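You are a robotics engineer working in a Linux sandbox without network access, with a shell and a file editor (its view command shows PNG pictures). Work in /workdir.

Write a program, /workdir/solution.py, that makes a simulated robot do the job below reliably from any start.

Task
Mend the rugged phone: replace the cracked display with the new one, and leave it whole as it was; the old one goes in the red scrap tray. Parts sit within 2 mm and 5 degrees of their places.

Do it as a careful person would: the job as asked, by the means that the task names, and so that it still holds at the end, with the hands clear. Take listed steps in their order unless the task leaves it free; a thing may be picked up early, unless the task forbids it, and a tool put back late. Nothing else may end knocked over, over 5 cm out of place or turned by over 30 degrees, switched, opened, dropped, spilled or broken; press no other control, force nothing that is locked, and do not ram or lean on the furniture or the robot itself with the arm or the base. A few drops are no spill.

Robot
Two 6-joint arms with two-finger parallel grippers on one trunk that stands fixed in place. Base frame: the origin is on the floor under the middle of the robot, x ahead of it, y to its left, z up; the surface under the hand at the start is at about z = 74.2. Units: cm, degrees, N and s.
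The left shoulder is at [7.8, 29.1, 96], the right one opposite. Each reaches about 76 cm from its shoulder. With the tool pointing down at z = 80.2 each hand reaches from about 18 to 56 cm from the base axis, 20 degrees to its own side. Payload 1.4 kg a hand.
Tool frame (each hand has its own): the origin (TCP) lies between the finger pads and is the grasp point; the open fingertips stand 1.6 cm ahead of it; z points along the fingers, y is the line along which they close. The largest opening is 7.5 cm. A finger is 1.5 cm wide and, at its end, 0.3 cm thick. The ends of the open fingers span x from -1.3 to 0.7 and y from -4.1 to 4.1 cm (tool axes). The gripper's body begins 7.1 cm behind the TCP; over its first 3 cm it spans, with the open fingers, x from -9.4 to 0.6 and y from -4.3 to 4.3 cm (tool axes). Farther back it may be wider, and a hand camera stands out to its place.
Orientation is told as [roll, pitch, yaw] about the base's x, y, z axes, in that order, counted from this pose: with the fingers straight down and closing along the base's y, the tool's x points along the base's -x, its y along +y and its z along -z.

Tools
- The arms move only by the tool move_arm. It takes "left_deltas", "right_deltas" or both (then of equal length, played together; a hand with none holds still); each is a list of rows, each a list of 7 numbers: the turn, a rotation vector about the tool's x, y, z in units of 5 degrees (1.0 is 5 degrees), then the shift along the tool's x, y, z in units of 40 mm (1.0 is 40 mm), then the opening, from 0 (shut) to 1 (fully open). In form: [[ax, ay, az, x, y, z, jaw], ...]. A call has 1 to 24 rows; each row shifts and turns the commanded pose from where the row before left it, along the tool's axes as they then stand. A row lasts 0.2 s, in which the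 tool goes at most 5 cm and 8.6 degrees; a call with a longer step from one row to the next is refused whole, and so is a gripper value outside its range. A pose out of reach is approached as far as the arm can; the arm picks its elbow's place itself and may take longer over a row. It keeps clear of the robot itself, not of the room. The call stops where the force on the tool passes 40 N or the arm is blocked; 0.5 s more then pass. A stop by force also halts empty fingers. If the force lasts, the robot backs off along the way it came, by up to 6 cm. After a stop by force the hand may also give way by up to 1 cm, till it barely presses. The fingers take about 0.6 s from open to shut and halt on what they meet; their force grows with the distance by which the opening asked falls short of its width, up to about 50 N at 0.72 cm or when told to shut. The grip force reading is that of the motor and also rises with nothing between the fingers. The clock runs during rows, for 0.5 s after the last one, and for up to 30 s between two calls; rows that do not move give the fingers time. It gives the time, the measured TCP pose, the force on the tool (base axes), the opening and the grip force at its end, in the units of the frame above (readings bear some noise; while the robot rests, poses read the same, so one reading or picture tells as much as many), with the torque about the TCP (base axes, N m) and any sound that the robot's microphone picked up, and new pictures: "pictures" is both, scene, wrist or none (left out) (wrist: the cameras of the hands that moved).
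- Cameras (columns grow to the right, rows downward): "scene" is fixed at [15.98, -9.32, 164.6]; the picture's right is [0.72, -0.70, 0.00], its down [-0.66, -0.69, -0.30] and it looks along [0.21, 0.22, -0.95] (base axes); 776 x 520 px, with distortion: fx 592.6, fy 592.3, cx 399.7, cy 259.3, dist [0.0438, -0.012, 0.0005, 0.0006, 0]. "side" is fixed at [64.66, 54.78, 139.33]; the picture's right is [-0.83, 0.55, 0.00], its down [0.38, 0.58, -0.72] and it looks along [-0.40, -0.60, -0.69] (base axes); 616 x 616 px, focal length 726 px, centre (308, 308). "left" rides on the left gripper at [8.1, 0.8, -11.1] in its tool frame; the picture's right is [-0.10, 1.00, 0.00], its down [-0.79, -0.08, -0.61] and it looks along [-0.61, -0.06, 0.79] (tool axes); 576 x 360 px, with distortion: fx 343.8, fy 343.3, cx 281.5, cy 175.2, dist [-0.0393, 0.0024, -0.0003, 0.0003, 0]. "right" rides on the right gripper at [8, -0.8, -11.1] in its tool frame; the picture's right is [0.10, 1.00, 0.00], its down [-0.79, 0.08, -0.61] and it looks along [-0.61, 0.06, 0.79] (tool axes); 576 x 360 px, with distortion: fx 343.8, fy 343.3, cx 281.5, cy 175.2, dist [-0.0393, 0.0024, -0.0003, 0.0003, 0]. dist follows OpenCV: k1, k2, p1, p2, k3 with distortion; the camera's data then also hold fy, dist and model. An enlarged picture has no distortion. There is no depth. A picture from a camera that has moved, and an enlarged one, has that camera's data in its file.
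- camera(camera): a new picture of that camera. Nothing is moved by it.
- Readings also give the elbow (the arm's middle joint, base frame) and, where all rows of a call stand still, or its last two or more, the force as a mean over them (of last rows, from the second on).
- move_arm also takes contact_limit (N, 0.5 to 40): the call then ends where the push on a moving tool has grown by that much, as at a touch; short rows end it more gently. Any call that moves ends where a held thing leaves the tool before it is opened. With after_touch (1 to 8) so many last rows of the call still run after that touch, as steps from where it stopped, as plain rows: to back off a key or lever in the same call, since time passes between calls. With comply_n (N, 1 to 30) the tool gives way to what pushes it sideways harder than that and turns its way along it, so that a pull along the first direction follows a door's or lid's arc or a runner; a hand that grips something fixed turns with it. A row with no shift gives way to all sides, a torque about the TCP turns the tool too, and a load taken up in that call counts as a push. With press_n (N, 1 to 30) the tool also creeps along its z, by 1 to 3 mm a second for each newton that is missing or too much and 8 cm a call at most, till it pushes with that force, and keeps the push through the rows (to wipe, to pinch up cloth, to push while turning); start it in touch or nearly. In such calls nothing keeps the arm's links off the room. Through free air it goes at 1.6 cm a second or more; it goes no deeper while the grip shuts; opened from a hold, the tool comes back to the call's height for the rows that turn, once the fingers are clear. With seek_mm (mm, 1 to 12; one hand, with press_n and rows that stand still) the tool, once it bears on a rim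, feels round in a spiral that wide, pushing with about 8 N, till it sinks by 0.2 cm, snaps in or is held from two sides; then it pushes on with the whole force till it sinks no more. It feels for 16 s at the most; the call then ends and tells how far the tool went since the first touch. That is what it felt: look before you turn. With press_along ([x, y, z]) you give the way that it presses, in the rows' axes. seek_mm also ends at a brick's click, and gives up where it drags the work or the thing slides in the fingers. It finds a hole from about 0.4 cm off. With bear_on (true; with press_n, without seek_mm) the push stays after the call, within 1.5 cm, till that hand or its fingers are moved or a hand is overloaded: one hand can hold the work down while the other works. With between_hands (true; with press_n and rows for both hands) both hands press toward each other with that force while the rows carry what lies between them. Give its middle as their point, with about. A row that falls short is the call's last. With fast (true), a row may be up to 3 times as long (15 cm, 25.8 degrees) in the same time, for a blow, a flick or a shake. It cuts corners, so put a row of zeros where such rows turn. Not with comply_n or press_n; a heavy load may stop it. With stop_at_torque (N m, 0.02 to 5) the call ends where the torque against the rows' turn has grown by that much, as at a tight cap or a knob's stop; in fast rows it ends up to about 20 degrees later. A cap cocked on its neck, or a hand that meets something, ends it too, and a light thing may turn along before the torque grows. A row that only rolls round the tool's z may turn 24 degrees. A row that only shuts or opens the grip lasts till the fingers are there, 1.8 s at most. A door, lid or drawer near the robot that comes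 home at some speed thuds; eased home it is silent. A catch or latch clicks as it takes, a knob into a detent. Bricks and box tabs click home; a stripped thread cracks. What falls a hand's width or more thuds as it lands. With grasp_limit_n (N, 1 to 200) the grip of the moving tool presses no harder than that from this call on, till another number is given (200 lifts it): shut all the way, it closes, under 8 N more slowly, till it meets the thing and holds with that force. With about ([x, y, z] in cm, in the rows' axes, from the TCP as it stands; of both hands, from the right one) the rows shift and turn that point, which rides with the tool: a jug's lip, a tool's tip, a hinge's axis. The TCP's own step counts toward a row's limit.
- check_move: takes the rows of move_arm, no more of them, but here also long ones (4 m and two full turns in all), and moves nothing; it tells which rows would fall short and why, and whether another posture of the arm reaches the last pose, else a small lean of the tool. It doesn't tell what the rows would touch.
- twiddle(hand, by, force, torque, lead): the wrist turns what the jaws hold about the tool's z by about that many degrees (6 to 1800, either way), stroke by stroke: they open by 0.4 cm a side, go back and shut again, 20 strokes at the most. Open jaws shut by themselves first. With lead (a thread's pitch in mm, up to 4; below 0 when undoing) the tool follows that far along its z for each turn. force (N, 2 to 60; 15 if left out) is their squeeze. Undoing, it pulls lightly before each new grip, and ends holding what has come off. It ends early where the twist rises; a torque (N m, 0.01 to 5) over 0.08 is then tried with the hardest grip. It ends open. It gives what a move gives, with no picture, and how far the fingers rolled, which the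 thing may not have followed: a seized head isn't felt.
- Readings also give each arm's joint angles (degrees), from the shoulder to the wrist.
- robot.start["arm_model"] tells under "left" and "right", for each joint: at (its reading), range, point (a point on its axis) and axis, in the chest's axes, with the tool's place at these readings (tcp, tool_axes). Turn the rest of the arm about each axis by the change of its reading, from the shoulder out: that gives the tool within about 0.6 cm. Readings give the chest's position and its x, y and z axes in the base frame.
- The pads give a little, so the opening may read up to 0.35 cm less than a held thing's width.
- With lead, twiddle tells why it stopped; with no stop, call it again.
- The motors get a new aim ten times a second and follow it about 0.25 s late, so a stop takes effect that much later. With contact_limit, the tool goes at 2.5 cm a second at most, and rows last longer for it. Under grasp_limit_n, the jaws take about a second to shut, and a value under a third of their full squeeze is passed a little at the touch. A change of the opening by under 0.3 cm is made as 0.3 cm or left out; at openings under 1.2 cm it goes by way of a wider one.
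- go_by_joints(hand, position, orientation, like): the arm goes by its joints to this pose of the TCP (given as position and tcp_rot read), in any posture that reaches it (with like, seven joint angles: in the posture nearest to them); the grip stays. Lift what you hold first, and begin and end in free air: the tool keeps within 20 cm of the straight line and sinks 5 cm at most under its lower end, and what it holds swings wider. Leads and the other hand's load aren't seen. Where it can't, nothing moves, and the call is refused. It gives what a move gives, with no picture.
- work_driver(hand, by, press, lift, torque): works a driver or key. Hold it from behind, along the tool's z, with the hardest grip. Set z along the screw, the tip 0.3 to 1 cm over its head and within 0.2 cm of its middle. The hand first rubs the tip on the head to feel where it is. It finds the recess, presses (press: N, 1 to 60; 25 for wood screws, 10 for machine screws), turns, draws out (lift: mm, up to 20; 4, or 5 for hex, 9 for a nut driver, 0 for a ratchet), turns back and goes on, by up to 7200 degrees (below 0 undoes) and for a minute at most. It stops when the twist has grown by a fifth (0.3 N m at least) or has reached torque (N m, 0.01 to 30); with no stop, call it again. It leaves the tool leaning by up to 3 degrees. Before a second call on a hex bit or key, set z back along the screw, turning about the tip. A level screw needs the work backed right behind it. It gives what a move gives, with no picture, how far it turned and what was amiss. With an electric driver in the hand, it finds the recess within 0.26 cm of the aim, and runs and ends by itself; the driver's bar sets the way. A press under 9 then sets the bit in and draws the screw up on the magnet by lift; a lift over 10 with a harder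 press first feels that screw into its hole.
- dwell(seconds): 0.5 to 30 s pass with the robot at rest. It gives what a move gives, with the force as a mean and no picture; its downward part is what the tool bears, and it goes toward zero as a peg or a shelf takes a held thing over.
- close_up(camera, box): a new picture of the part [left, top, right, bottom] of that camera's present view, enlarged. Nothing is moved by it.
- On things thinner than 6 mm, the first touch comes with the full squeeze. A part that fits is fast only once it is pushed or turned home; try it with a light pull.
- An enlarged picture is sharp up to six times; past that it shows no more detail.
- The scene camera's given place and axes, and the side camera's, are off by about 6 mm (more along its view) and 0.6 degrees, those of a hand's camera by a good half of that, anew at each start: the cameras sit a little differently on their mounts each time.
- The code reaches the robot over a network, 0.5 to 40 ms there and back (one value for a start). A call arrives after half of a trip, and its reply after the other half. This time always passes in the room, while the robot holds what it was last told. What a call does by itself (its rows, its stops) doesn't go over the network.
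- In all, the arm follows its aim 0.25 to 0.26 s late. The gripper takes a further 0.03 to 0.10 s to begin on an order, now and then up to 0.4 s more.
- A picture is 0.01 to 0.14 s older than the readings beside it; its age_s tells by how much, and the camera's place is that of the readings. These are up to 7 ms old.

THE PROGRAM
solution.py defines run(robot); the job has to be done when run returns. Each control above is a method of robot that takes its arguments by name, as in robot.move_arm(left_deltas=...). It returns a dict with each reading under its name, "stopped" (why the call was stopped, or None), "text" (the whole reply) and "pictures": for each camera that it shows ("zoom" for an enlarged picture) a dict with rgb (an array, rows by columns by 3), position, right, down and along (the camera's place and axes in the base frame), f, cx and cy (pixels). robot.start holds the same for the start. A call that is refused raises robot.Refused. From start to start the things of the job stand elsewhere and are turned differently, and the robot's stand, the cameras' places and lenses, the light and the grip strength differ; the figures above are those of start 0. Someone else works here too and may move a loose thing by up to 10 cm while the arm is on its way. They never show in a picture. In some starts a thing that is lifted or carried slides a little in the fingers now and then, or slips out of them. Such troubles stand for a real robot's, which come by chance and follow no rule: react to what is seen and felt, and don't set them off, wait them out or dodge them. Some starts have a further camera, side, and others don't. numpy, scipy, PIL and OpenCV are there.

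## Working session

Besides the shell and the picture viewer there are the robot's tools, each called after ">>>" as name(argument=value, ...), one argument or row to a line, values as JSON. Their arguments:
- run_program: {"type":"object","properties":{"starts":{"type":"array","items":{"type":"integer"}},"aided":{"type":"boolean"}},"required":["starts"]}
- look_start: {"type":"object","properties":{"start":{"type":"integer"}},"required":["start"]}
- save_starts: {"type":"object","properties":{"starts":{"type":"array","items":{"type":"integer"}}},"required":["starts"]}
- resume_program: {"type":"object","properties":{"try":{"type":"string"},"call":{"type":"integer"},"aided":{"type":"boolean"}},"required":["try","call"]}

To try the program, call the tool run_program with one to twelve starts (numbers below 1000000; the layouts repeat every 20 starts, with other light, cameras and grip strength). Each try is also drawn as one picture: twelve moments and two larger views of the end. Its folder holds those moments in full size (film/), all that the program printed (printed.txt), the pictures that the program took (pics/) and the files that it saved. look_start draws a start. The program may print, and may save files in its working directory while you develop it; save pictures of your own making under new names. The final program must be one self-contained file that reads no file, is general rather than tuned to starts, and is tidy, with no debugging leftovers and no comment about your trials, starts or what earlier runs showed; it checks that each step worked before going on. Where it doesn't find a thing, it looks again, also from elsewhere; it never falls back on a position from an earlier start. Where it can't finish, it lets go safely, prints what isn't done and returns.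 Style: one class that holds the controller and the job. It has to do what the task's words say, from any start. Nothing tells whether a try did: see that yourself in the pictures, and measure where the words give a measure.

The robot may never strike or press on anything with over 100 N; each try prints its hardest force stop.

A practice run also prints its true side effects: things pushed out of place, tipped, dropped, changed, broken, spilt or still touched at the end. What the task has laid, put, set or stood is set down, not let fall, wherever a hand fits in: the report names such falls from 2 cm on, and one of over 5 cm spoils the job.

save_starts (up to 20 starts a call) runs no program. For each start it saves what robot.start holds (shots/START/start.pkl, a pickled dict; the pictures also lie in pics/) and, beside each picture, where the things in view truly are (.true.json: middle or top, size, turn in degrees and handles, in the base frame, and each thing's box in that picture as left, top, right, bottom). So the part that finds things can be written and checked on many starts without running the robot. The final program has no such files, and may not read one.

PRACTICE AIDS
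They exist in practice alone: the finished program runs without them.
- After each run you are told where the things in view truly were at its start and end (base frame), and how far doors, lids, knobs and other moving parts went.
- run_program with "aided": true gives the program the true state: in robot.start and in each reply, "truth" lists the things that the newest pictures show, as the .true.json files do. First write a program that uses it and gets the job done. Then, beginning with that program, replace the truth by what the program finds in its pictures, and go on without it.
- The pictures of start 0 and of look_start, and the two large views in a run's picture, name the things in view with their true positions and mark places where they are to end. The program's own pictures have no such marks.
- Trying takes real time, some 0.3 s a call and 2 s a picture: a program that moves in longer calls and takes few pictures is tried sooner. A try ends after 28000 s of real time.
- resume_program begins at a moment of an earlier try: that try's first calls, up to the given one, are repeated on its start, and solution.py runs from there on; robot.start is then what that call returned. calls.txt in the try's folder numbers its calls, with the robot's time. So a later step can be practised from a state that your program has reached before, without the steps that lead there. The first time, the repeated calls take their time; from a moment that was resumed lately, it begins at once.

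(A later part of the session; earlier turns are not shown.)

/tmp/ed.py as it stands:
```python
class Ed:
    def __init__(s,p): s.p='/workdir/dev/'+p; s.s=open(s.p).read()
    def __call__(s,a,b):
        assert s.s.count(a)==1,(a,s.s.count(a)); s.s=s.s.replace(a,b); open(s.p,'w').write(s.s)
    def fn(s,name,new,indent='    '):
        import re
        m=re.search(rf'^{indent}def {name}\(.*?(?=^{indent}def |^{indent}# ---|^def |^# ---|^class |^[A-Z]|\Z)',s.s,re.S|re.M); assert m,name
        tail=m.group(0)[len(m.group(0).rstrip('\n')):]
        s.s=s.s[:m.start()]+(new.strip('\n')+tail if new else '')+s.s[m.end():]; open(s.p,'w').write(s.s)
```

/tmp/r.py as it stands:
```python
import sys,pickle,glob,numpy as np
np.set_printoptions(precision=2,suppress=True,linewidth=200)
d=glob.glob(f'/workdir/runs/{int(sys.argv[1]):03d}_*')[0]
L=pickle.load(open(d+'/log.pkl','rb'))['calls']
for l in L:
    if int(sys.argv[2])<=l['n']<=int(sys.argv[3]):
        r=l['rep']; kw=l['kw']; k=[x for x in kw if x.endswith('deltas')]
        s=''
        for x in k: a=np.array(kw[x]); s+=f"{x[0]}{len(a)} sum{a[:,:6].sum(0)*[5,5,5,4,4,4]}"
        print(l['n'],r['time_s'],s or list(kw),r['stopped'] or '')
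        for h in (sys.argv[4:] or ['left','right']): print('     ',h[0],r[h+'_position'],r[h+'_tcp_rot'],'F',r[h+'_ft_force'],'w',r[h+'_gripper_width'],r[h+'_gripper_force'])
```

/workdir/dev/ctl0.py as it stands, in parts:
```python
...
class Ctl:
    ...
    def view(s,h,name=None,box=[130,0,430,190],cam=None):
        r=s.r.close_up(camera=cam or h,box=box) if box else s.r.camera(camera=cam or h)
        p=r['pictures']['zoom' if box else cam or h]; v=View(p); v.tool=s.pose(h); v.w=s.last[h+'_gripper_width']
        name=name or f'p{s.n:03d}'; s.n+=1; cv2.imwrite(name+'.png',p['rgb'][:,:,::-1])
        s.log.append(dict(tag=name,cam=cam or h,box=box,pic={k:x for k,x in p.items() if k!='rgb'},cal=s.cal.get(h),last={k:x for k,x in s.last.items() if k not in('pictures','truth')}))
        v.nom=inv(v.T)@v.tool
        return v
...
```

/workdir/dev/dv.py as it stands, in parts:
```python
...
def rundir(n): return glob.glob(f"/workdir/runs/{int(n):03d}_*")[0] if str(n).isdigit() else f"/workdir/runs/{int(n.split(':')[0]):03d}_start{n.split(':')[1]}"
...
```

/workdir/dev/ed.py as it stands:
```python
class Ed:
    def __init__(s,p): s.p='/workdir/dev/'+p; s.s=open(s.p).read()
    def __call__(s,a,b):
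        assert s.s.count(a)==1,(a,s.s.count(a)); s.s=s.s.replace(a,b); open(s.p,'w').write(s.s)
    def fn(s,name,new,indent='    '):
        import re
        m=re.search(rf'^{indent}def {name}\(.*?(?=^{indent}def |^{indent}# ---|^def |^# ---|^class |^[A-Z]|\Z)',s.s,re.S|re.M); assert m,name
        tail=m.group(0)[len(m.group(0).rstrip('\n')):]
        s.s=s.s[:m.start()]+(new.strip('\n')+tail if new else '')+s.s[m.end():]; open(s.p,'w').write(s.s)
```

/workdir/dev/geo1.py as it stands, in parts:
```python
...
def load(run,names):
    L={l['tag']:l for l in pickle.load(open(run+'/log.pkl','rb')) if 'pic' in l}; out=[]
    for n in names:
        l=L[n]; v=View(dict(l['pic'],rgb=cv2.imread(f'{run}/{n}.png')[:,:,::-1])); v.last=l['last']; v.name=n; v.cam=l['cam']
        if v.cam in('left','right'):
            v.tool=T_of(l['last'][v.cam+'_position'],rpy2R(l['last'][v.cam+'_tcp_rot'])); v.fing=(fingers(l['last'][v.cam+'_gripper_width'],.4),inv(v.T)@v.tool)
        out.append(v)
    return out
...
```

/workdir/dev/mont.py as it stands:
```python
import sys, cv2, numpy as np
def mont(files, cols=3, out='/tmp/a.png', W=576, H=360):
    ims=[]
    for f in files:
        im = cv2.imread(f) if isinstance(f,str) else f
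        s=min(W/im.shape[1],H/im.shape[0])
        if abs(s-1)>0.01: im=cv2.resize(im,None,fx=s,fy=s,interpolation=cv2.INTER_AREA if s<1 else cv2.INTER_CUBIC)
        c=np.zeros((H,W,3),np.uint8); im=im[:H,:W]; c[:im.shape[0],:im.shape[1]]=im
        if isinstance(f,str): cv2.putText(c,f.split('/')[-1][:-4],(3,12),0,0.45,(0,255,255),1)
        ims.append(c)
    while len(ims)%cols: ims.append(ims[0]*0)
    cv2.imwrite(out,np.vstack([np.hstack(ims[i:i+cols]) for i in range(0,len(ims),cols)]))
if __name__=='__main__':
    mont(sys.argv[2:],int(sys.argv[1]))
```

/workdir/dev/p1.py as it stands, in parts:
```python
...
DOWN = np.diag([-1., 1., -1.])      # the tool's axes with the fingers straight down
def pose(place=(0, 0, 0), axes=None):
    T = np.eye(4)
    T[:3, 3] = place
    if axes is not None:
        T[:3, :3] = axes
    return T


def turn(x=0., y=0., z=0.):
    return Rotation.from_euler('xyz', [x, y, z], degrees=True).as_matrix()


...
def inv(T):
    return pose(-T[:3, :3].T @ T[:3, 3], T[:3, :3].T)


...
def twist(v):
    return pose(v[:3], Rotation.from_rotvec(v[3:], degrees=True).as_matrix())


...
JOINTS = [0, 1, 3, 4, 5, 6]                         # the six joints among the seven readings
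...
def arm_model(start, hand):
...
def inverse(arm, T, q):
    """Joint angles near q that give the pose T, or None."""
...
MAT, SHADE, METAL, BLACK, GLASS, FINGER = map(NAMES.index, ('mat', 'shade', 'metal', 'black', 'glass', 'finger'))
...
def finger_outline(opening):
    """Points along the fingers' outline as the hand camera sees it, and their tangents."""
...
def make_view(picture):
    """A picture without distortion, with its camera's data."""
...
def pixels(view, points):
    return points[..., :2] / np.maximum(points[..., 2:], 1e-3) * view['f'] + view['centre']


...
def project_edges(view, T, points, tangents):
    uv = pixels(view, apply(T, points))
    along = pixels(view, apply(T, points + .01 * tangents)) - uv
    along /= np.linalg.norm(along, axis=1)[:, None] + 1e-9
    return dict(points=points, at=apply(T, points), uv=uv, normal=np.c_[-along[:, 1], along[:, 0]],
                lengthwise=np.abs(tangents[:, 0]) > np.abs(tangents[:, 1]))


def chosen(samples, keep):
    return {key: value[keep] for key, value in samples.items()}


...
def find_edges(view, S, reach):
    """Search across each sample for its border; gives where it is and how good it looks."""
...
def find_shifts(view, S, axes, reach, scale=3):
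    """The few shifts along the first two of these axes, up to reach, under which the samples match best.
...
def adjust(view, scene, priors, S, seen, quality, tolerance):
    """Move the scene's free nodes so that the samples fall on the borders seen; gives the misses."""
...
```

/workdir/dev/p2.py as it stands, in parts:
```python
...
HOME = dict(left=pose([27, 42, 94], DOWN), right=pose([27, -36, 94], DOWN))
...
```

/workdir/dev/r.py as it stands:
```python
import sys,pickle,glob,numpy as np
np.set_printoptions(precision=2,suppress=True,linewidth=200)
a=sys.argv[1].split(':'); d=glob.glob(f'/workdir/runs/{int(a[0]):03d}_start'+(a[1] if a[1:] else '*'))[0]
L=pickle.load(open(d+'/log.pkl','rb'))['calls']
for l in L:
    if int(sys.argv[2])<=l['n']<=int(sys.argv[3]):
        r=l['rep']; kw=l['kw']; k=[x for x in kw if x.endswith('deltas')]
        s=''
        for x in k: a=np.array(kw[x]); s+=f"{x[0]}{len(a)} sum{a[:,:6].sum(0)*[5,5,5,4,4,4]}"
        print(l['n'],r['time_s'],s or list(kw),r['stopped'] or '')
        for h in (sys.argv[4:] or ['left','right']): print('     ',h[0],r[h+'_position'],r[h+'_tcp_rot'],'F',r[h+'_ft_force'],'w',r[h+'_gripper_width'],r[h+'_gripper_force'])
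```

View /tmp/a.png

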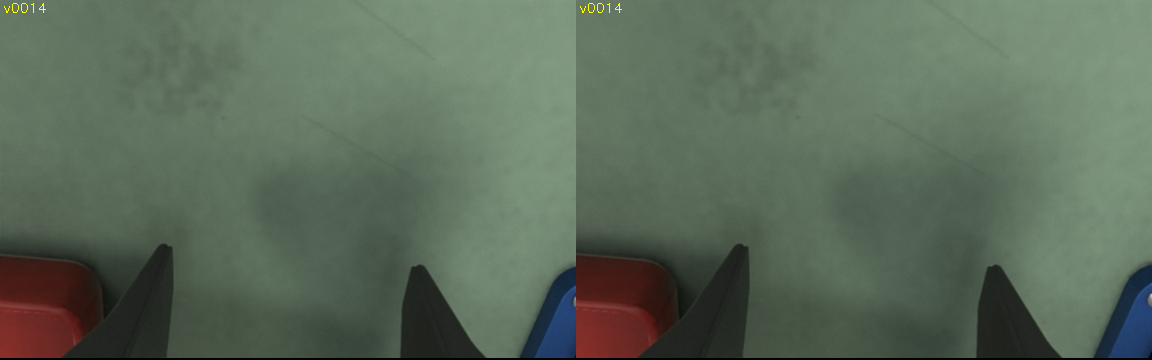

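```bash
cd /workdir; cat > dev/calt.py <<'E'
import sys; sys.path.insert(0,'/workdir/dev')
from dv import *
import json,re
def calview(run,k,hand):
    d=rundir(run); L=pickle.load(open(d+'/log.pkl','rb'))['calls']; r=[l for l in L if l['n']<k][-1]['rep']
    im=cv2.imread(f'{d}/v{k:04d}.png')
    for f in glob.glob(d+'/pics/*zoom.png'):
        if int(f.split('/')[-1][:3])<k+15 and np.array_equal(cv2.imread(f),im): break
    j=json.load(open(f[:-3]+'json')); v=make_view(dict(j,rgb=im[:,:,::-1].copy()))
    return v,pose(r[hand+'_position'],turn(*r[hand+'_tcp_rot'])@DOWN),r[hand+'_gripper_width']
def cal(view,P,w,hand,reaches=(40,12,7,4,3),b=MAT):
        scene = {hand: dict(on='camera', pose=inv(view['pose']) @ P)}
        priors = {hand: (scene[hand]['pose'], np.array([.5, .5, .5, .3, .3, .3]))}
        points, tangents = finger_outline(w)
        for reach in reaches:
            S = project_edges(view, scene[hand]['pose'], points, tangents)
            S.update(name=np.full(len(points), hand), a=np.full(len(points), FINGER), b=np.full(len(points), b))
            if reach > 12:
                shift = find_shifts(view, S, np.eye(3), .9)[0]
                seen, quality = pixels(view, S['at'] + shift), np.ones(len(points))
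            else:
                seen, quality = find_edges(view, S, reach)
            miss = adjust(view, scene, priors, S, seen, quality, min(8, max(1, reach / 3)))
        good=((quality > .4) & (np.abs(miss) < 1.3)); z=2
        im=cv2.resize((255*(view['rgb'][:,:,::-1]/255)**.7).astype(np.uint8),None,fx=z,fy=z,interpolation=cv2.INTER_CUBIC)
        for i,u in enumerate(S['uv']): cv2.circle(im,tuple(np.round(((u+.5)*z-.5)*16).astype(int)),24,(0,255,0) if good[i] else (255,0,255) if quality[i]>.4 else (0,0,255),-1,cv2.LINE_AA,4)
        return good.mean(),scene[hand]['pose'][:3,3],im[380:]
def cases():
    for f in sorted(glob.glob('/workdir/runs/0[4-9][0-9]*/dev.txt')):
        run,st=re.search(r'(\d+)_start(\d+)',f).groups()
        if int(run)<42: continue
        for k,h in re.findall(r'\[(\d+)\]   calibrate (\w+)',open(f).read()): yield f'{int(run)}:{st}',int(k),h
    yield '49:72',14,'right'
    yield '49:72',26,'right'
if __name__=='__main__':
    ims=[]
    for run,k,h in cases():
        a=calview(run,k,h); s,p,im=cal(*a,h); s2,p2,im2=cal(*a,h,(40,12,12,9,7,4,3),SHADE); print(run,k,h,round(s,2),p,round(s2,2),p2)
        if run.endswith('72') and h=='right': ims+=[im,im2]
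    mont(ims,2,W=1152,H=340)
E
rm -f /tmp/a.png; python3 dev/calt.py
```

```text
42:33 14 right 0.98 [-0.22 -0.62 13.68] 0.98 [-0.22 -0.62 13.68]
42:33 21 left 1.0 [-0.11 -0.58 12.98] 0.98 [-0.11 -0.58 12.98]
42:42 14 right 0.81 [ 0.31 -0.39 13.57] 0.77 [ 0.31 -0.39 13.57]
42:42 20 left 1.0 [ 0.16 -0.73 14.17] 1.0 [ 0.16 -0.73 14.17]
42:51 14 right 1.0 [-0.22 -0.22 13.73] 1.0 [-0.22 -0.22 13.73]
42:51 20 left 1.0 [ 0.16 -0.18 13.75] 0.97 [ 0.16 -0.18 13.75]
42:52 14 right 1.0 [ 0.21 -0.4  13.7 ] 1.0 [ 0.21 -0.4  13.7 ]
42:52 21 left 1.0 [-0.01 -0.26 13.9 ] 0.98 [-0.01 -0.26 13.9 ]
47:60 14 right 0.89 [-0.18 -0.33 14.35] 0.89 [-0.18 -0.33 14.35]
47:60 20 left 0.98 [-0.09 -0.14 13.46] 0.92 [-0.09 -0.14 13.46]
47:62 14 right 0.94 [-0.13 -0.05 13.69] 0.91 [-0.13 -0.05 13.69]
47:62 20 left 0.94 [-0.08  0.03 13.11] 0.91 [-0.08  0.03 13.11]
47:71 14 right 0.98 [-0.04 -0.34 13.58] 0.92 [-0.04 -0.34 13.57]
47:71 20 left 1.0 [-0.01 -0.1  13.73] 0.94 [-0.01 -0.1  13.73]
47:72 14 right 1.0 [ 0.01 -0.18 12.95] 0.97 [ 0.01 -0.18 12.95]
47:72 21 left 1.0 [ 0.39 -0.22 13.99] 0.97 [ 0.39 -0.22 13.99]
49:60 14 right 0.89 [-0.18 -0.33 14.35] 0.88 [-0.18 -0.33 14.35]
49:60 20 left 0.98 [-0.09 -0.14 13.46] 0.94 [-0.09 -0.14 13.46]
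49:62 14 right 0.94 [-0.13 -0.05 13.69] 0.91 [-0.13 -0.05 13.68]
49:62 20 left 0.94 [-0.08  0.04 13.11] 0.94 [-0.08  0.04 13.11]
49:71 14 right 1.0 [-0.04 -0.34 13.58] 0.92 [-0.04 -0.34 13.57]
49:71 20 left 1.0 [-0.01 -0.1  13.73] 0.94 [-0.01 -0.1  13.73]
49:72 14 right 0.5 [ 0.15 -0.27 13.7 ] 1.0 [ 0.01 -0.18 12.95]
49:72 26 right 0.5 [ 0.15 -0.27 13.69] 0.5 [ 0.15 -0.27 13.69]
```

View /tmp/a.png

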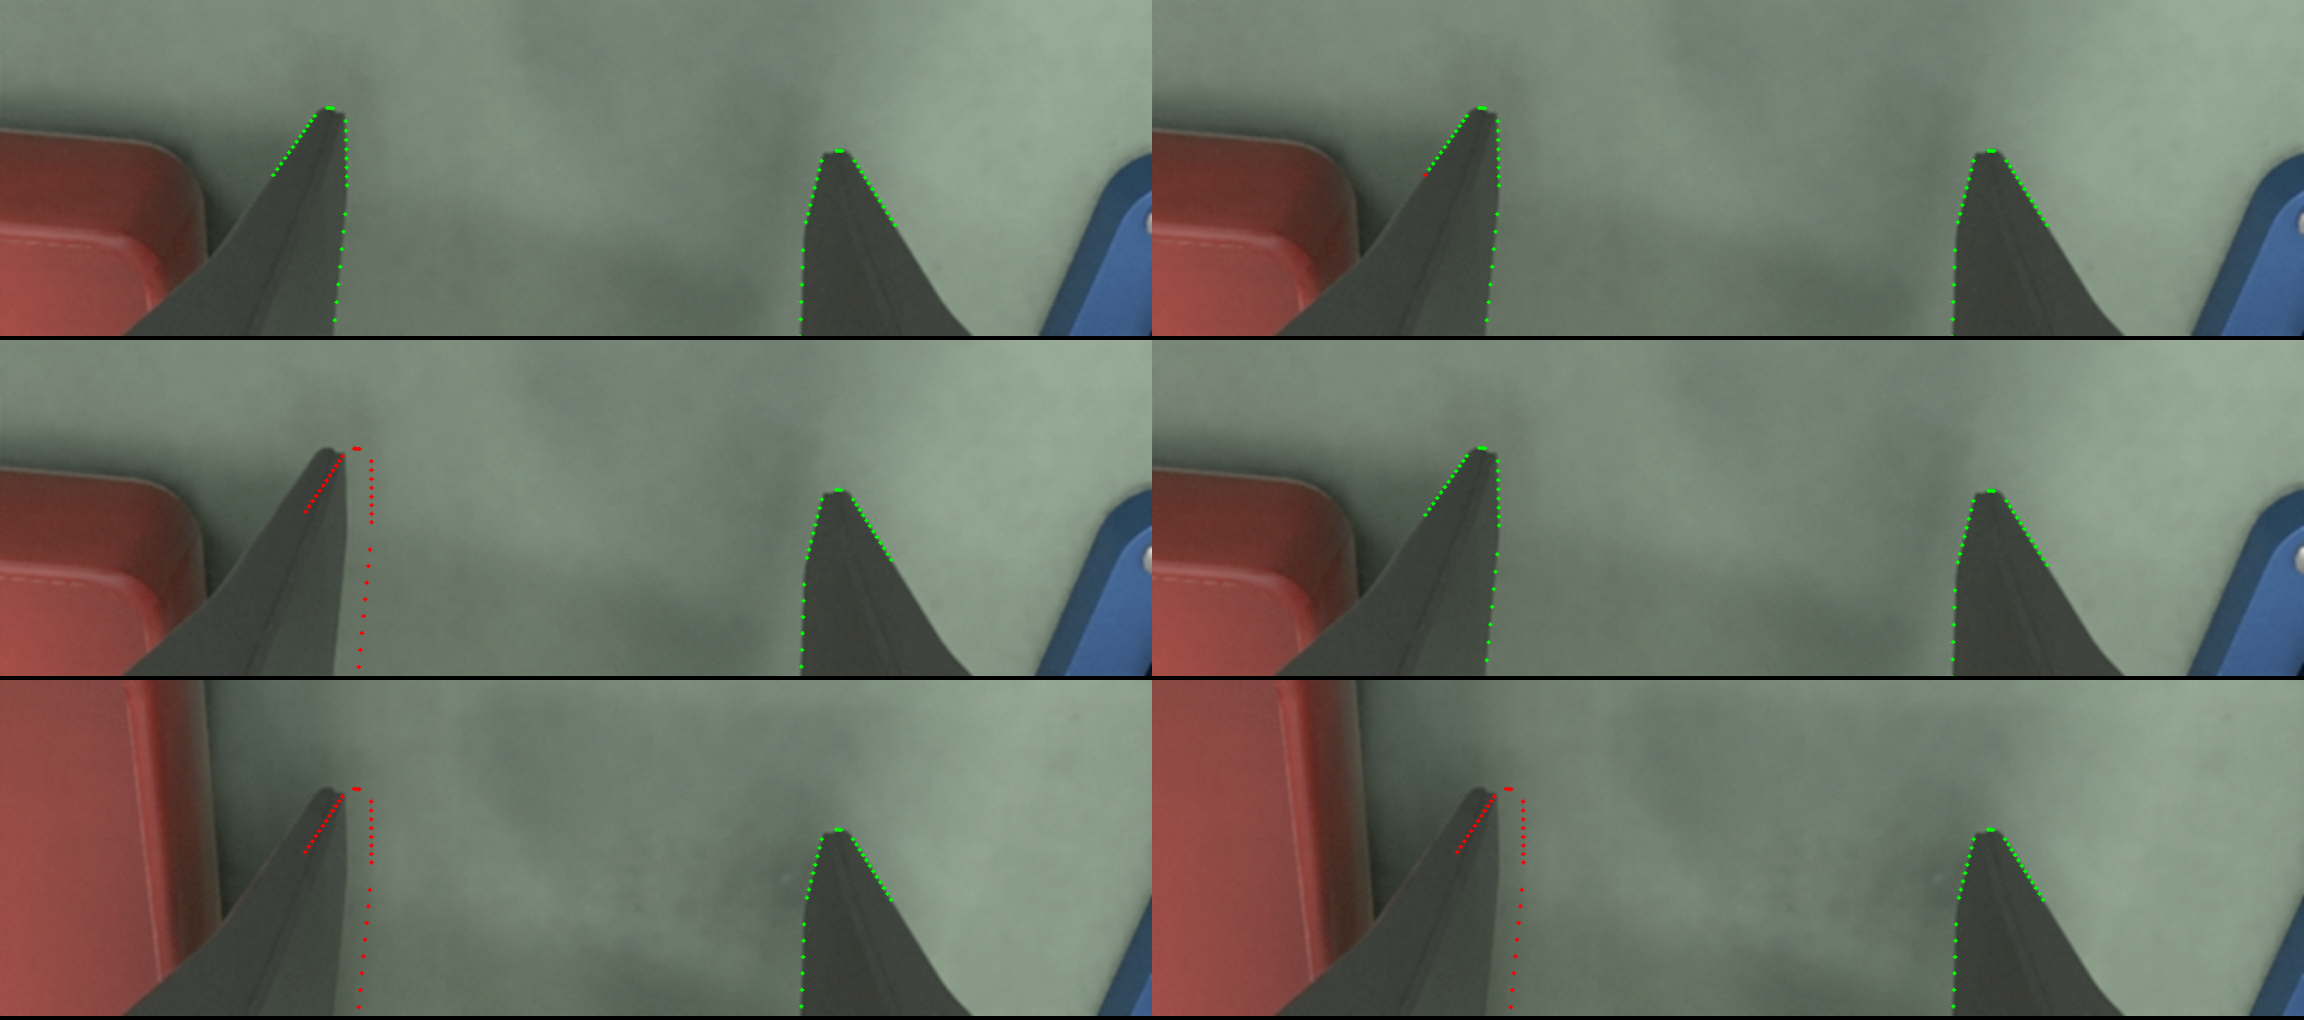

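```bash
cd /workdir/dev; PYTHONPATH=. python3 - <<'E'
from ed import Ed
for f in ('p2.py','calt.py'):
    e=Ed(f)
    e('''                shift = find_shifts(view, S, np.eye(3), .9)[0]
                seen, quality = pixels(view, S['at'] + shift), np.ones(len(points))
''','''                shifts = [find_shifts(view, chosen(S, side * points[:, 1] > 0), np.eye(3), 1.1)[0] for side in (1, -1)]
                seen, quality = pixels(view, S['at'] + np.repeat(shifts, len(points) // 2, 0)), np.ones(len(points))
''')
E
cd ..; sed -i "s/if run.endswith('72') and h=='right'/if (run,h) in (('49:72','right'),('42:42','right'),('47:60','right'))/" dev/calt.py; python3 dev/calt.py; rm -f /tmp/a.png;  python3 dev/dv.py 49:62 1 3 269 281 285 287 296 308 314 321 325 327 347 393
```

```text
42:33 14 right 0.98 [-0.22 -0.62 13.68] 0.98 [-0.22 -0.62 13.68]
42:33 21 left 1.0 [-0.11 -0.58 12.98] 0.98 [-0.11 -0.58 12.98]
42:42 14 right 0.81 [ 0.31 -0.39 13.57] 0.77 [ 0.31 -0.39 13.57]
42:42 20 left 1.0 [ 0.16 -0.73 14.17] 1.0 [ 0.16 -0.73 14.17]
42:51 14 right 1.0 [-0.22 -0.22 13.73] 1.0 [-0.22 -0.22 13.73]
42:51 20 left 1.0 [ 0.16 -0.18 13.75] 0.97 [ 0.16 -0.18 13.75]
42:52 14 right 1.0 [ 0.21 -0.4  13.7 ] 1.0 [ 0.21 -0.4  13.7 ]
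42:52 21 left 1.0 [-0.01 -0.26 13.9 ] 0.98 [-0.01 -0.26 13.9 ]
47:60 14 right 0.89 [-0.18 -0.33 14.35] 0.89 [-0.18 -0.33 14.35]
47:60 20 left 0.98 [-0.09 -0.14 13.46] 0.92 [-0.09 -0.14 13.46]
47:62 14 right 0.94 [-0.13 -0.05 13.69] 0.91 [-0.13 -0.05 13.69]
47:62 20 left 0.94 [-0.08  0.03 13.11] 0.91 [-0.08  0.03 13.11]
47:71 14 right 0.98 [-0.04 -0.34 13.58] 0.92 [-0.04 -0.34 13.57]
47:71 20 left 1.0 [-0.01 -0.1  13.73] 0.94 [-0.01 -0.1  13.73]
47:72 14 right 1.0 [ 0.01 -0.18 12.95] 0.97 [ 0.01 -0.18 12.95]
47:72 21 left 1.0 [ 0.39 -0.22 13.99] 0.97 [ 0.39 -0.22 13.99]
49:60 14 right 0.89 [-0.18 -0.33 14.35] 0.88 [-0.18 -0.33 14.35]
49:60 20 left 0.98 [-0.09 -0.14 13.46] 0.94 [-0.09 -0.14 13.46]
49:62 14 right 0.94 [-0.13 -0.05 13.69] 0.91 [-0.13 -0.05 13.68]
49:62 20 left 0.94 [-0.08  0.04 13.11] 0.94 [-0.08  0.04 13.11]
49:71 14 right 1.0 [-0.04 -0.34 13.58] 0.92 [-0.04 -0.34 13.57]
49:71 20 left 1.0 [-0.01 -0.1  13.73] 0.94 [-0.01 -0.1  13.73]
49:72 14 right 1.0 [ 0.01 -0.18 12.95] 1.0 [ 0.01 -0.18 12.95]
49:72 26 right 0.5 [ 0.15 -0.27 13.69] 0.5 [ 0.15 -0.27 13.69]
```

View /tmp/a.png

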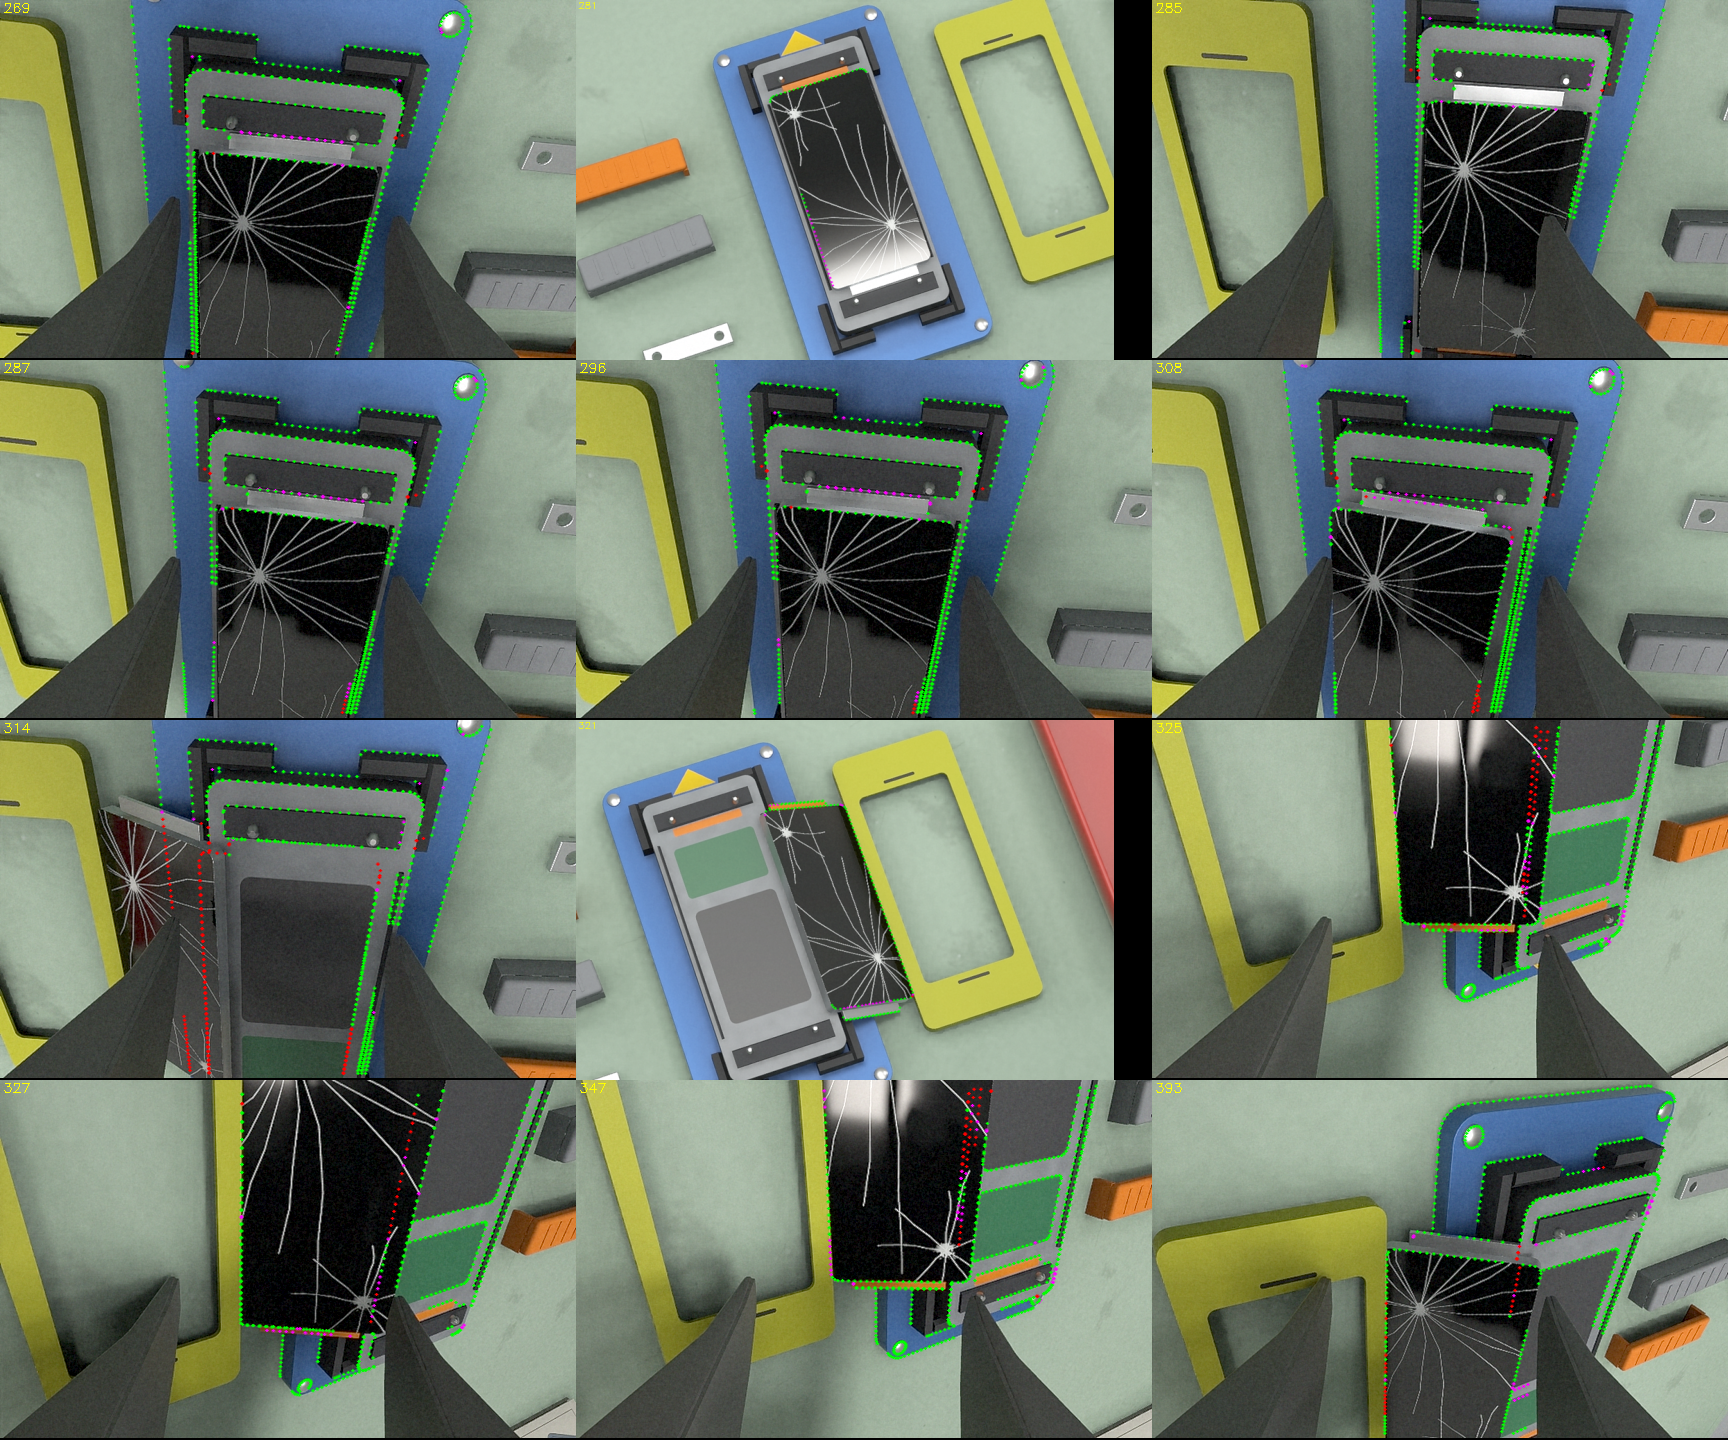

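```bash
cd /workdir; grep -l "left the tool" runs/*/printed.txt runs/*/dev.txt 2>/dev/null | tr '\n' ' '; echo; python3 dev/r.py 49:62 269 276 right; python3 dev/r.py 49:62 297 302 right; python3 dev/r.py 49:62 329 335 right; python3 dev/r.py 49:60 178 183 left; sed -n '/near bracket t=.*/,$p' runs/049_start71/dev.txt | sed -n '/^\[417\]/,/^\[470\]/p' | head -30
```

```text
runs/011_start15/printed.txt runs/047_start60/printed.txt runs/047_start72/printed.txt runs/048_start60/printed.txt runs/049_start60/printed.txt runs/049_start62/printed.txt runs/047_start60/dev.txt runs/047_start72/dev.txt runs/049_start60/dev.txt runs/049_start62/dev.txt 
270 364.2 r1 sum[-0.81  0.42 -0.26 -0.13 -0.01 -0.13] 
      r [39.41, 1.47, 79.07] [4.5, -4.4, 3.5] F [0.0, 1.3, 0.7] w 6.3 0.1
271 365.9 r3 sum[0. 0. 0. 0. 0. 0.] 
      r [39.37, 1.43, 79.07] [4.4, -4.4, 3.6] F [-0.8, -0.8, -0.3] w 4.9 22.8
272 367.2 r5 sum[-1.27 -1.64 -0.07 -0.89  0.63 -3.05] stopped in row 4 (right hand): the held thing left the tool; the commanded pose is now the measured one
      r [39.6, 1.56, 80.1] [4.6, -4.5, 3.5] F [1.9, 0.8, -1.8] w 2.55 0.1
273 368.0 ['hand', 'position', 'orientation', 'like'] 
      r [39.57, 1.58, 79.93] [4.7, -4.5, 3.5] F [0.3, -1.0, 0.5] w 1.09 0.2
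274 368.7 ['hand', 'position', 'orientation', 'like'] 
      r [39.58, 1.59, 79.92] [4.7, -4.5, 3.5] F [0.8, 0.4, -0.5] w 0.0 14.3
275 369.4 l1 sum[-0.13 -0.57 -0.07 -0.09 -0.   -0.14] 
      r [39.58, 1.59, 79.92] [4.7, -4.5, 3.5] F [0.2, 0.1, 0.1] w 0.0 14.4
276 370.3 r1 sum[-0.16 -0.23 -0.   -0.13  0.12 -0.15] 
      r [39.52, 1.56, 79.92] [4.6, -4.4, 3.5] F [-2.3, -2.5, -0.4] w 0.0 14.4
297 396.2 r2 sum[-1.34  1.24 -0.36 -0.05 -0.25  0.16] 
      r [39.3, 1.14, 78.69] [0.9, -3.4, 1.1] F [-1.4, -0.2, 1.3] w 6.27 0.1
298 397.1 r2 sum[ 0.34 -0.67  0.27 -0.29  0.4  -0.74] 
      r [39.34, 1.28, 78.69] [0.9, -3.4, 1.2] F [-5.7, -4.6, 1.1] w 6.27 0.0
299 398.1 r2 sum[-1.99 -2.45 -0.02 -0.52  0.47 -1.83] 
      r [39.33, 1.24, 78.59] [0.8, -3.5, 1.2] F [5.2, 3.8, -0.4] w 6.27 0.1
300 399.0 r2 sum[-0.21 -0.38  0.01 -0.41  0.27 -0.86] 
      r [39.71, 1.5, 79.21] [1.3, -4.1, 1.1] F [1.6, 0.3, -2.1] w 6.27 0.0
301 399.7 r1 sum[ 0.93  1.06  0.01  0.36 -0.31  1.39] 
      r [39.71, 1.57, 79.11] [1.3, -4.2, 1.1] F [1.1, 0.7, 0.4] w 6.27 0.1
302 403.1 r3 sum[0. 0. 0. 0. 0. 0.] 
      r [39.68, 1.9, 79.24] [2.2, -3.9, 1.1] F [-1.1, -0.8, 0.5] w 0.03 0.2
329 441.0 r3 sum[0. 0. 0. 0. 0. 0.] 
      r [46.5, -6.26, 81.28] [35.1, -7.0, 0.7] F [1.5, 0.5, -2.3] w 0.06 0.1
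330 443.0 r7 sum[33.78  6.12 -3.13  4.56  1.09  2.54] 
      r [42.75, -3.6, 81.14] [2.8, -4.9, 6.6] F [-4.6, -3.8, 0.4] w 0.06 0.1
331 444.1 r3 sum[-0.42  0.99  0.84  0.53 -0.7   2.58] 
      r [42.75, -4.15, 79.08] [2.3, -3.9, 5.9] F [-0.7, 1.2, 1.0] w 0.06 0.1
332 444.8 ['hand', 'position', 'orientation', 'like'] 
      r [42.75, -4.13, 79.08] [2.3, -4.0, 5.9] F [-0.4, -0.1, 2.0] w 0.06 0.2
333 449.2 r19 sum[-2.26 -2.84 -1.36 -0.45 -2.45  1.71] 
      r [43.04, -5.88, 76.78] [5.2, -5.3, 5.9] F [4.2, 3.9, 5.0] w 0.06 0.0
334 450.0 r1 sum[-1.16  0.19  0.49 -0.12  1.01 -0.81] 
      r [42.9, -5.68, 76.88] [5.3, -5.2, 6.1] F [2.3, 1.5, 1.9] w 0.06 0.1
335 452.2 r8 sum[-0.9  -1.89 -0.15 -1.27  1.01 -5.68] 
      r [42.98, -5.78, 80.84] [5.3, -5.3, 6.0] F [-0.9, 0.1, -2.3] w 0.06 0.0
178 279.5 l6 sum[ 1.55 -1.22 -0.72 -0.08 -0.22 -4.27] 
      l [43.92, 9.93, 80.27] [2.0, 1.7, 2.4] F [-0.8, -0.6, -3.7] w 5.97 24.8
181 282.9 l18 sum[-2.29 -0.19  0.48  2.77 24.98  3.4 ] stopped in row 8 (left hand): the held thing left the tool; the commanded pose is now the measured one
      l [42.52, 20.53, 79.69] [2.3, 1.5, 2.9] F [0.9, 0.4, -0.4] w 3.0 0.1
182 283.6 ['hand', 'position', 'orientation', 'like'] 
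      l [42.5, 20.5, 79.69] [2.3, 1.6, 2.9] F [0.3, -0.2, 0.0] w 0.99 0.1
183 284.4 ['hand', 'position', 'orientation', 'like'] 
      l [42.5, 20.51, 79.69] [2.3, 1.6, 2.9] F [-0.1, 0.3, -0.3] w 0.0 32.9
[417]    see l fixture s0.8 0.92 slack[-0.17 -0.06 -0.13  0.1  -0.27 -0.01] far b[ 0.05  0.02  0.    0.03 -0.08 -0.05]
[417]    see l far bra s0 0.75
[417]   sits far bracket True [ 0.05  0.02  0.    0.03 -0.08 -0.05]
[417] =====  near bracket t=519
[421]    see l near br s2 1.00 near [-0.21  0.21 -0.19  0.    0.01 -0.3 ]
[423]    see l near br s0.6 1.00 near [ 0.03  0.08  0.02  0.   -0.01  0.14]
[431]    see l near br s0 1.00 near [ 0.04 -0.02  0.05  0.   -0.   -0.22]
[433]   grip w=4.29
[433]   grasp near bracket w=4.29 lean 0 held [ 0.18  0.   -0.09 -0.19 -0.28 -0.  ]
[435]    see l near br s0.4 1.00 near [-0.    0.    0.03 -0.06 -0.06  0.01]
[435]   measure_hold near bracket [-0.22  0.    1.76]
[438]    see l fixture s1.5 0.96 slack[ 0.16  0.12  0.04 -0.13  0.1   0.07]
[438]    see l near br s0 0.85 near [ 0.01 -0.    0.02 -0.01 -0.1  -0.  ]
[440]    see l fixture s0 0.98 slack[-0.02  0.06  0.1  -0.08  0.19 -0.26]
[440]    see l near br s0 1.00 near [ 0.02  0.   -0.01 -0.05  0.02  0.02]
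[442]    see l fixture s0 0.98 slack[-0.03  0.03 -0.04 -0.07 -0.    0.16]
[442]    see l near br s0 0.97 near [ 0.01 -0.   -0.02 -0.03  0.03  0.01]
[442]   align near bracket [0. 0.] -> [-0.02 -0.05]
[443]   lower near bracket [-0.08 -0.01  0.18  0.08 -0.01  0.25]
[444]    see l fixture s0 0.98 slack[ 0.04 -0.01  0.03  0.03  0.12  0.03]
[444]    see l near br s0 0.75 near [ 0.01 -0.    0.    0.06  0.   -0.03]
[444]   sits near bracket False [-0.03 -0.01  0.22  0.18 -0.12  0.25]
[447]    see l fixture s0 0.97 slack[-0.05 -0.05 -0.02  0.11 -0.11 -0.15]
[447]    see l near br s0 0.97 near [ 0.01 -0.   -0.03 -0.02  0.04  0.01]
[447]   align near bracket [0. 0.] -> [-0.05  0.06]
[448]   lower near bracket [-0.11  0.1   0.2   0.38  0.17 -0.3 ]
[449]    see l fixture s0 0.98 slack[ 0.01  0.    0.02 -0.06  0.12 -0.05]
[449]    see l near br s0 0.88 near [ 0.01  0.01 -0.01  0.    0.01 -0.01]
[449]   sits near bracket False [-0.08  0.1   0.21  0.33  0.06 -0.35]
[452]    see l fixture s0 0.98 slack[ 0.01  0.01  0.01 -0.03 -0.03  0.17]
```

```bash
cd /workdir; cat > dev/fr.py <<'E'
import sys; sys.path.insert(0,'/workdir/dev')
from dv import *
start=pickle.load(open('/workdir/shots/0/start.pkl','rb'))
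def series(run,hand):
    arm=arm_model(start,hand); L=pickle.load(open(rundir(run)+'/log.pkl','rb'))['calls']; aim=None; out=[]; qb=None
    for l in L:
        r=l['rep']; kw=l['kw']; P=pose(r[hand+'_position'],turn(*r[hand+'_tcp_rot'])@DOWN); q=np.array(r[hand+'_joint angles'])[JOINTS]
        if kw.get('hand')==hand: aim=pose(kw['position'],turn(*kw['orientation'])@DOWN)
        elif hand+'_deltas' in kw and aim is not None:
            for row in kw[hand+'_deltas']: aim=aim@twist(np.r_[np.array(row[3:6])*4,np.array(row[:3])*5])
            qa=inverse(arm,aim,q); qr=inverse(arm,P,q)
            if qa is not None and qr is not None and qb is not None: out.append((l['n'],len(kw[hand+'_deltas']),qa-qr,qr-qb,qr))
        qb=inverse(arm,P,q)
    return out
if __name__=='__main__':
  if len(sys.argv)>1:
    for n,k,e,d,q in series(sys.argv[1],sys.argv[2]):
        if int(sys.argv[3])<=n<=int(sys.argv[4]): print(n,k,'lead',e,'moved',d)
  else:
   for run in ('49:60','49:62','49:71','42:33','47:72'):
    for hand in HOME:
        s=[x for x in series(run,hand) if x[1]==2]
        if len(s)<5: continue
        E=np.array([x[2] for x in s]); D=np.array([x[3] for x in s])
        print(run,hand,len(s),'up',np.array([np.median(E[D[:,j]>.12,j]) for j in range(6)]),'down',np.array([np.median(E[D[:,j]<-.12,j]) for j in range(6)]))
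E
python3 dev/fr.py 2>/dev/null; python3 dev/fr.py 49:62 right 259 302
```

```text
49:60 left 163 up [-0.12  1.22  0.84  0.74  0.65  0.74] down [-0.31 -1.72 -0.7  -0.82 -0.72 -0.9 ]
49:60 right 9 up [0.33 1.16 0.75 0.55 0.13 0.59] down [ 0.13 -1.67 -0.8  -0.71  0.08  0.47]
49:62 left 40 up [0.18 1.18 0.65 0.52 0.77 0.62] down [ 0.13 -1.82 -1.06 -0.75 -0.59 -0.52]
49:62 right 27 up [-0.13  1.5   0.55  0.51  0.85  0.64] down [-0.29 -1.77 -0.62 -0.63 -0.59 -0.6 ]
49:71 left 195 up [0.1  1.26 0.61 0.67 0.73 0.79] down [ 0.15 -1.75 -0.45 -0.66 -0.74 -0.61]
49:71 right 15 up [ nan 1.5  0.08 0.82 1.01 0.88] down [-0.41 -0.77 -0.52 -0.97 -0.72 -0.8 ]
42:33 left 155 up [0.19 1.35 0.75 0.67 0.87 0.71] down [ 0.08 -1.5  -0.9  -0.8  -0.8  -0.65]
47:72 left 19 up [0.36 1.   0.77 0.26 0.72 0.72] down [-0.28 -1.84 -1.12 -0.7  -0.69   nan]
47:72 right 5 up [ nan  nan  nan 0.68 0.63 0.45] down [ 0.13 -0.07 -1.4   0.91  0.79   nan]
259 4 lead [ 0.27  1.47  0.88 -0.88  0.53  0.89] moved [ 0.56  0.55  2.05 -3.18  0.7   3.71]
261 2 lead [ 0.08  1.43 -0.9  -0.96 -1.    0.02] moved [-0.06  0.34 -0.17 -0.43 -0.18  0.03]
262 5 lead [-0.33  1.7   0.67 -0.56 -1.01 -0.72] moved [-0.23  0.61  0.8  -1.59 -0.25 -0.03]
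263 2 lead [-0.03  1.63 -1.22  0.71 -0.77 -0.07] moved [ 0.05  0.02  0.05  0.11 -0.25  0.07]
264 2 lead [-0.08  1.7  -1.36  0.74 -0.07  0.12] moved [ 0.11 -0.03  0.11 -0.03  0.07 -0.09]
265 2 lead [ 0.04  1.81 -1.53  0.86 -0.04 -0.02] moved [-0.02 -0.    0.03 -0.03  0.01  0.08]
266 2 lead [ 0.02  1.85 -1.54  0.9  -0.03  0.02] moved [ 0.    0.03 -0.06  0.03  0.    0.  ]
267 2 lead [ 0.    1.83 -1.55  0.92 -0.12  0.  ] moved [ 0.02  0.08 -0.05  0.04  0.08  0.02]
268 2 lead [ 0.41 -0.19  0.17 -0.21  0.93  0.69] moved [ 0.29  0.11 -0.43  0.25  0.45  0.26]
270 1 lead [ 0.14 -0.13 -0.15 -0.04  0.06  0.06] moved [-0.12 -0.05  0.06 -0.06 -0.08 -0.02]
271 3 lead [ 0.11 -0.06 -0.27 -0.04 -0.02  0.13] moved [ 0.03 -0.07  0.12  0.01  0.07 -0.07]
272 5 lead [ 0.11 -2.5  -0.81  1.07  0.01  0.  ] moved [-0.1  -0.45 -1.62  1.88 -0.1   0.  ]
276 1 lead [-0.   -0.06 -0.32 -0.04 -0.01 -0.  ] moved [ 0.03 -0.02  0.03  0.12  0.03  0.03]
277 8 lead [ 0.11 -2.6  -0.55  0.29 -0.05  0.09] moved [-0.02 -1.89 -4.87  7.18  0.05 -0.1 ]
278 15 lead [ 0.16 -1.65 -0.56  0.61  0.53 -0.74] moved [-53.48 -52.4   49.78   7.7    1.3  -49.08]
282 3 lead [ 0.01 -1.03 -0.39  0.43  0.58 -0.4 ] moved [ 0.   -0.35 -0.07  0.01  0.    0.  ]
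283 15 lead [ 0.31  1.5  -1.12  1.11 -0.49  1.06] moved [ 50.42  58.51 -53.94  -3.72  -1.41  49.92]
286 5 lead [ 0.29 -1.98  0.91 -1.01  0.73  0.62] moved [ 3.96 -0.46  3.53 -5.19  3.98  2.12]
288 2 lead [ 0.08 -2.21  0.81 -0.77 -0.92  0.88] moved [-0.06 -0.31  1.08 -1.51 -0.13  0.41]
289 2 lead [ 0.06 -1.99  0.47 -0.51 -0.93  0.59] moved [-0.04 -0.43  0.66 -0.64 -0.02  0.44]
290 2 lead [ 0.04 -1.82 -1.26  0.76 -0.96  0.15] moved [-0.02 -0.12 -0.6   0.57 -0.02 -0.13]
291 4 lead [-0.44  1.63  1.06 -0.91 -0.97 -0.77] moved [-0.16  0.68  0.53 -1.26 -0.36 -0.06]
292 2 lead [-0.17 -1.67  1.2  -1.2   0.6  -0.72] moved [ 0.18 -0.33 -0.    0.07  0.46 -0.13]
293 2 lead [ 0.01  1.73  0.77 -0.72  0.14  0.01] moved [ 0.    0.23  0.27 -0.33 -0.27  0.01]
294 2 lead [ 0.08  0.04 -0.1  -0.27  0.8   0.77] moved [-0.06 -0.08 -0.27  0.41  0.23  0.24]
295 2 lead [ 0.02  1.56  0.99 -0.97  0.11  0.05] moved [-0.    0.16  0.27 -0.34 -0.2   0.  ]
297 2 lead [-0.36  1.66  0.29 -0.63 -0.74 -0.6 ] moved [-0.51 -0.01  1.09 -0.72 -0.99 -0.59]
298 2 lead [-0.07  1.41 -1.16  0.77 -0.05  0.05] moved [ 0.1   0.32 -0.62  0.29  0.    0.  ]
299 2 lead [ 0.01 -2.04  0.52 -0.6  -0.19  0.03] moved [ 0.02 -0.02  0.27 -0.26  0.14  0.02]
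300 2 lead [ 0.07 -1.91 -0.35  0.49 -0.11  0.03] moved [-0.06 -0.22 -1.12  0.56 -0.01  0.01]
301 1 lead [-0.06 -0.21 -0.34  0.27 -0.13 -0.04] moved [ 0.09  0.11  0.01 -0.2   0.07  0.08]
302 3 lead [-0.07 -0.26 -0.    0.32  0.76 -0.06] moved [ 0.01  0.05 -0.34 -0.04 -0.89  0.02]
```

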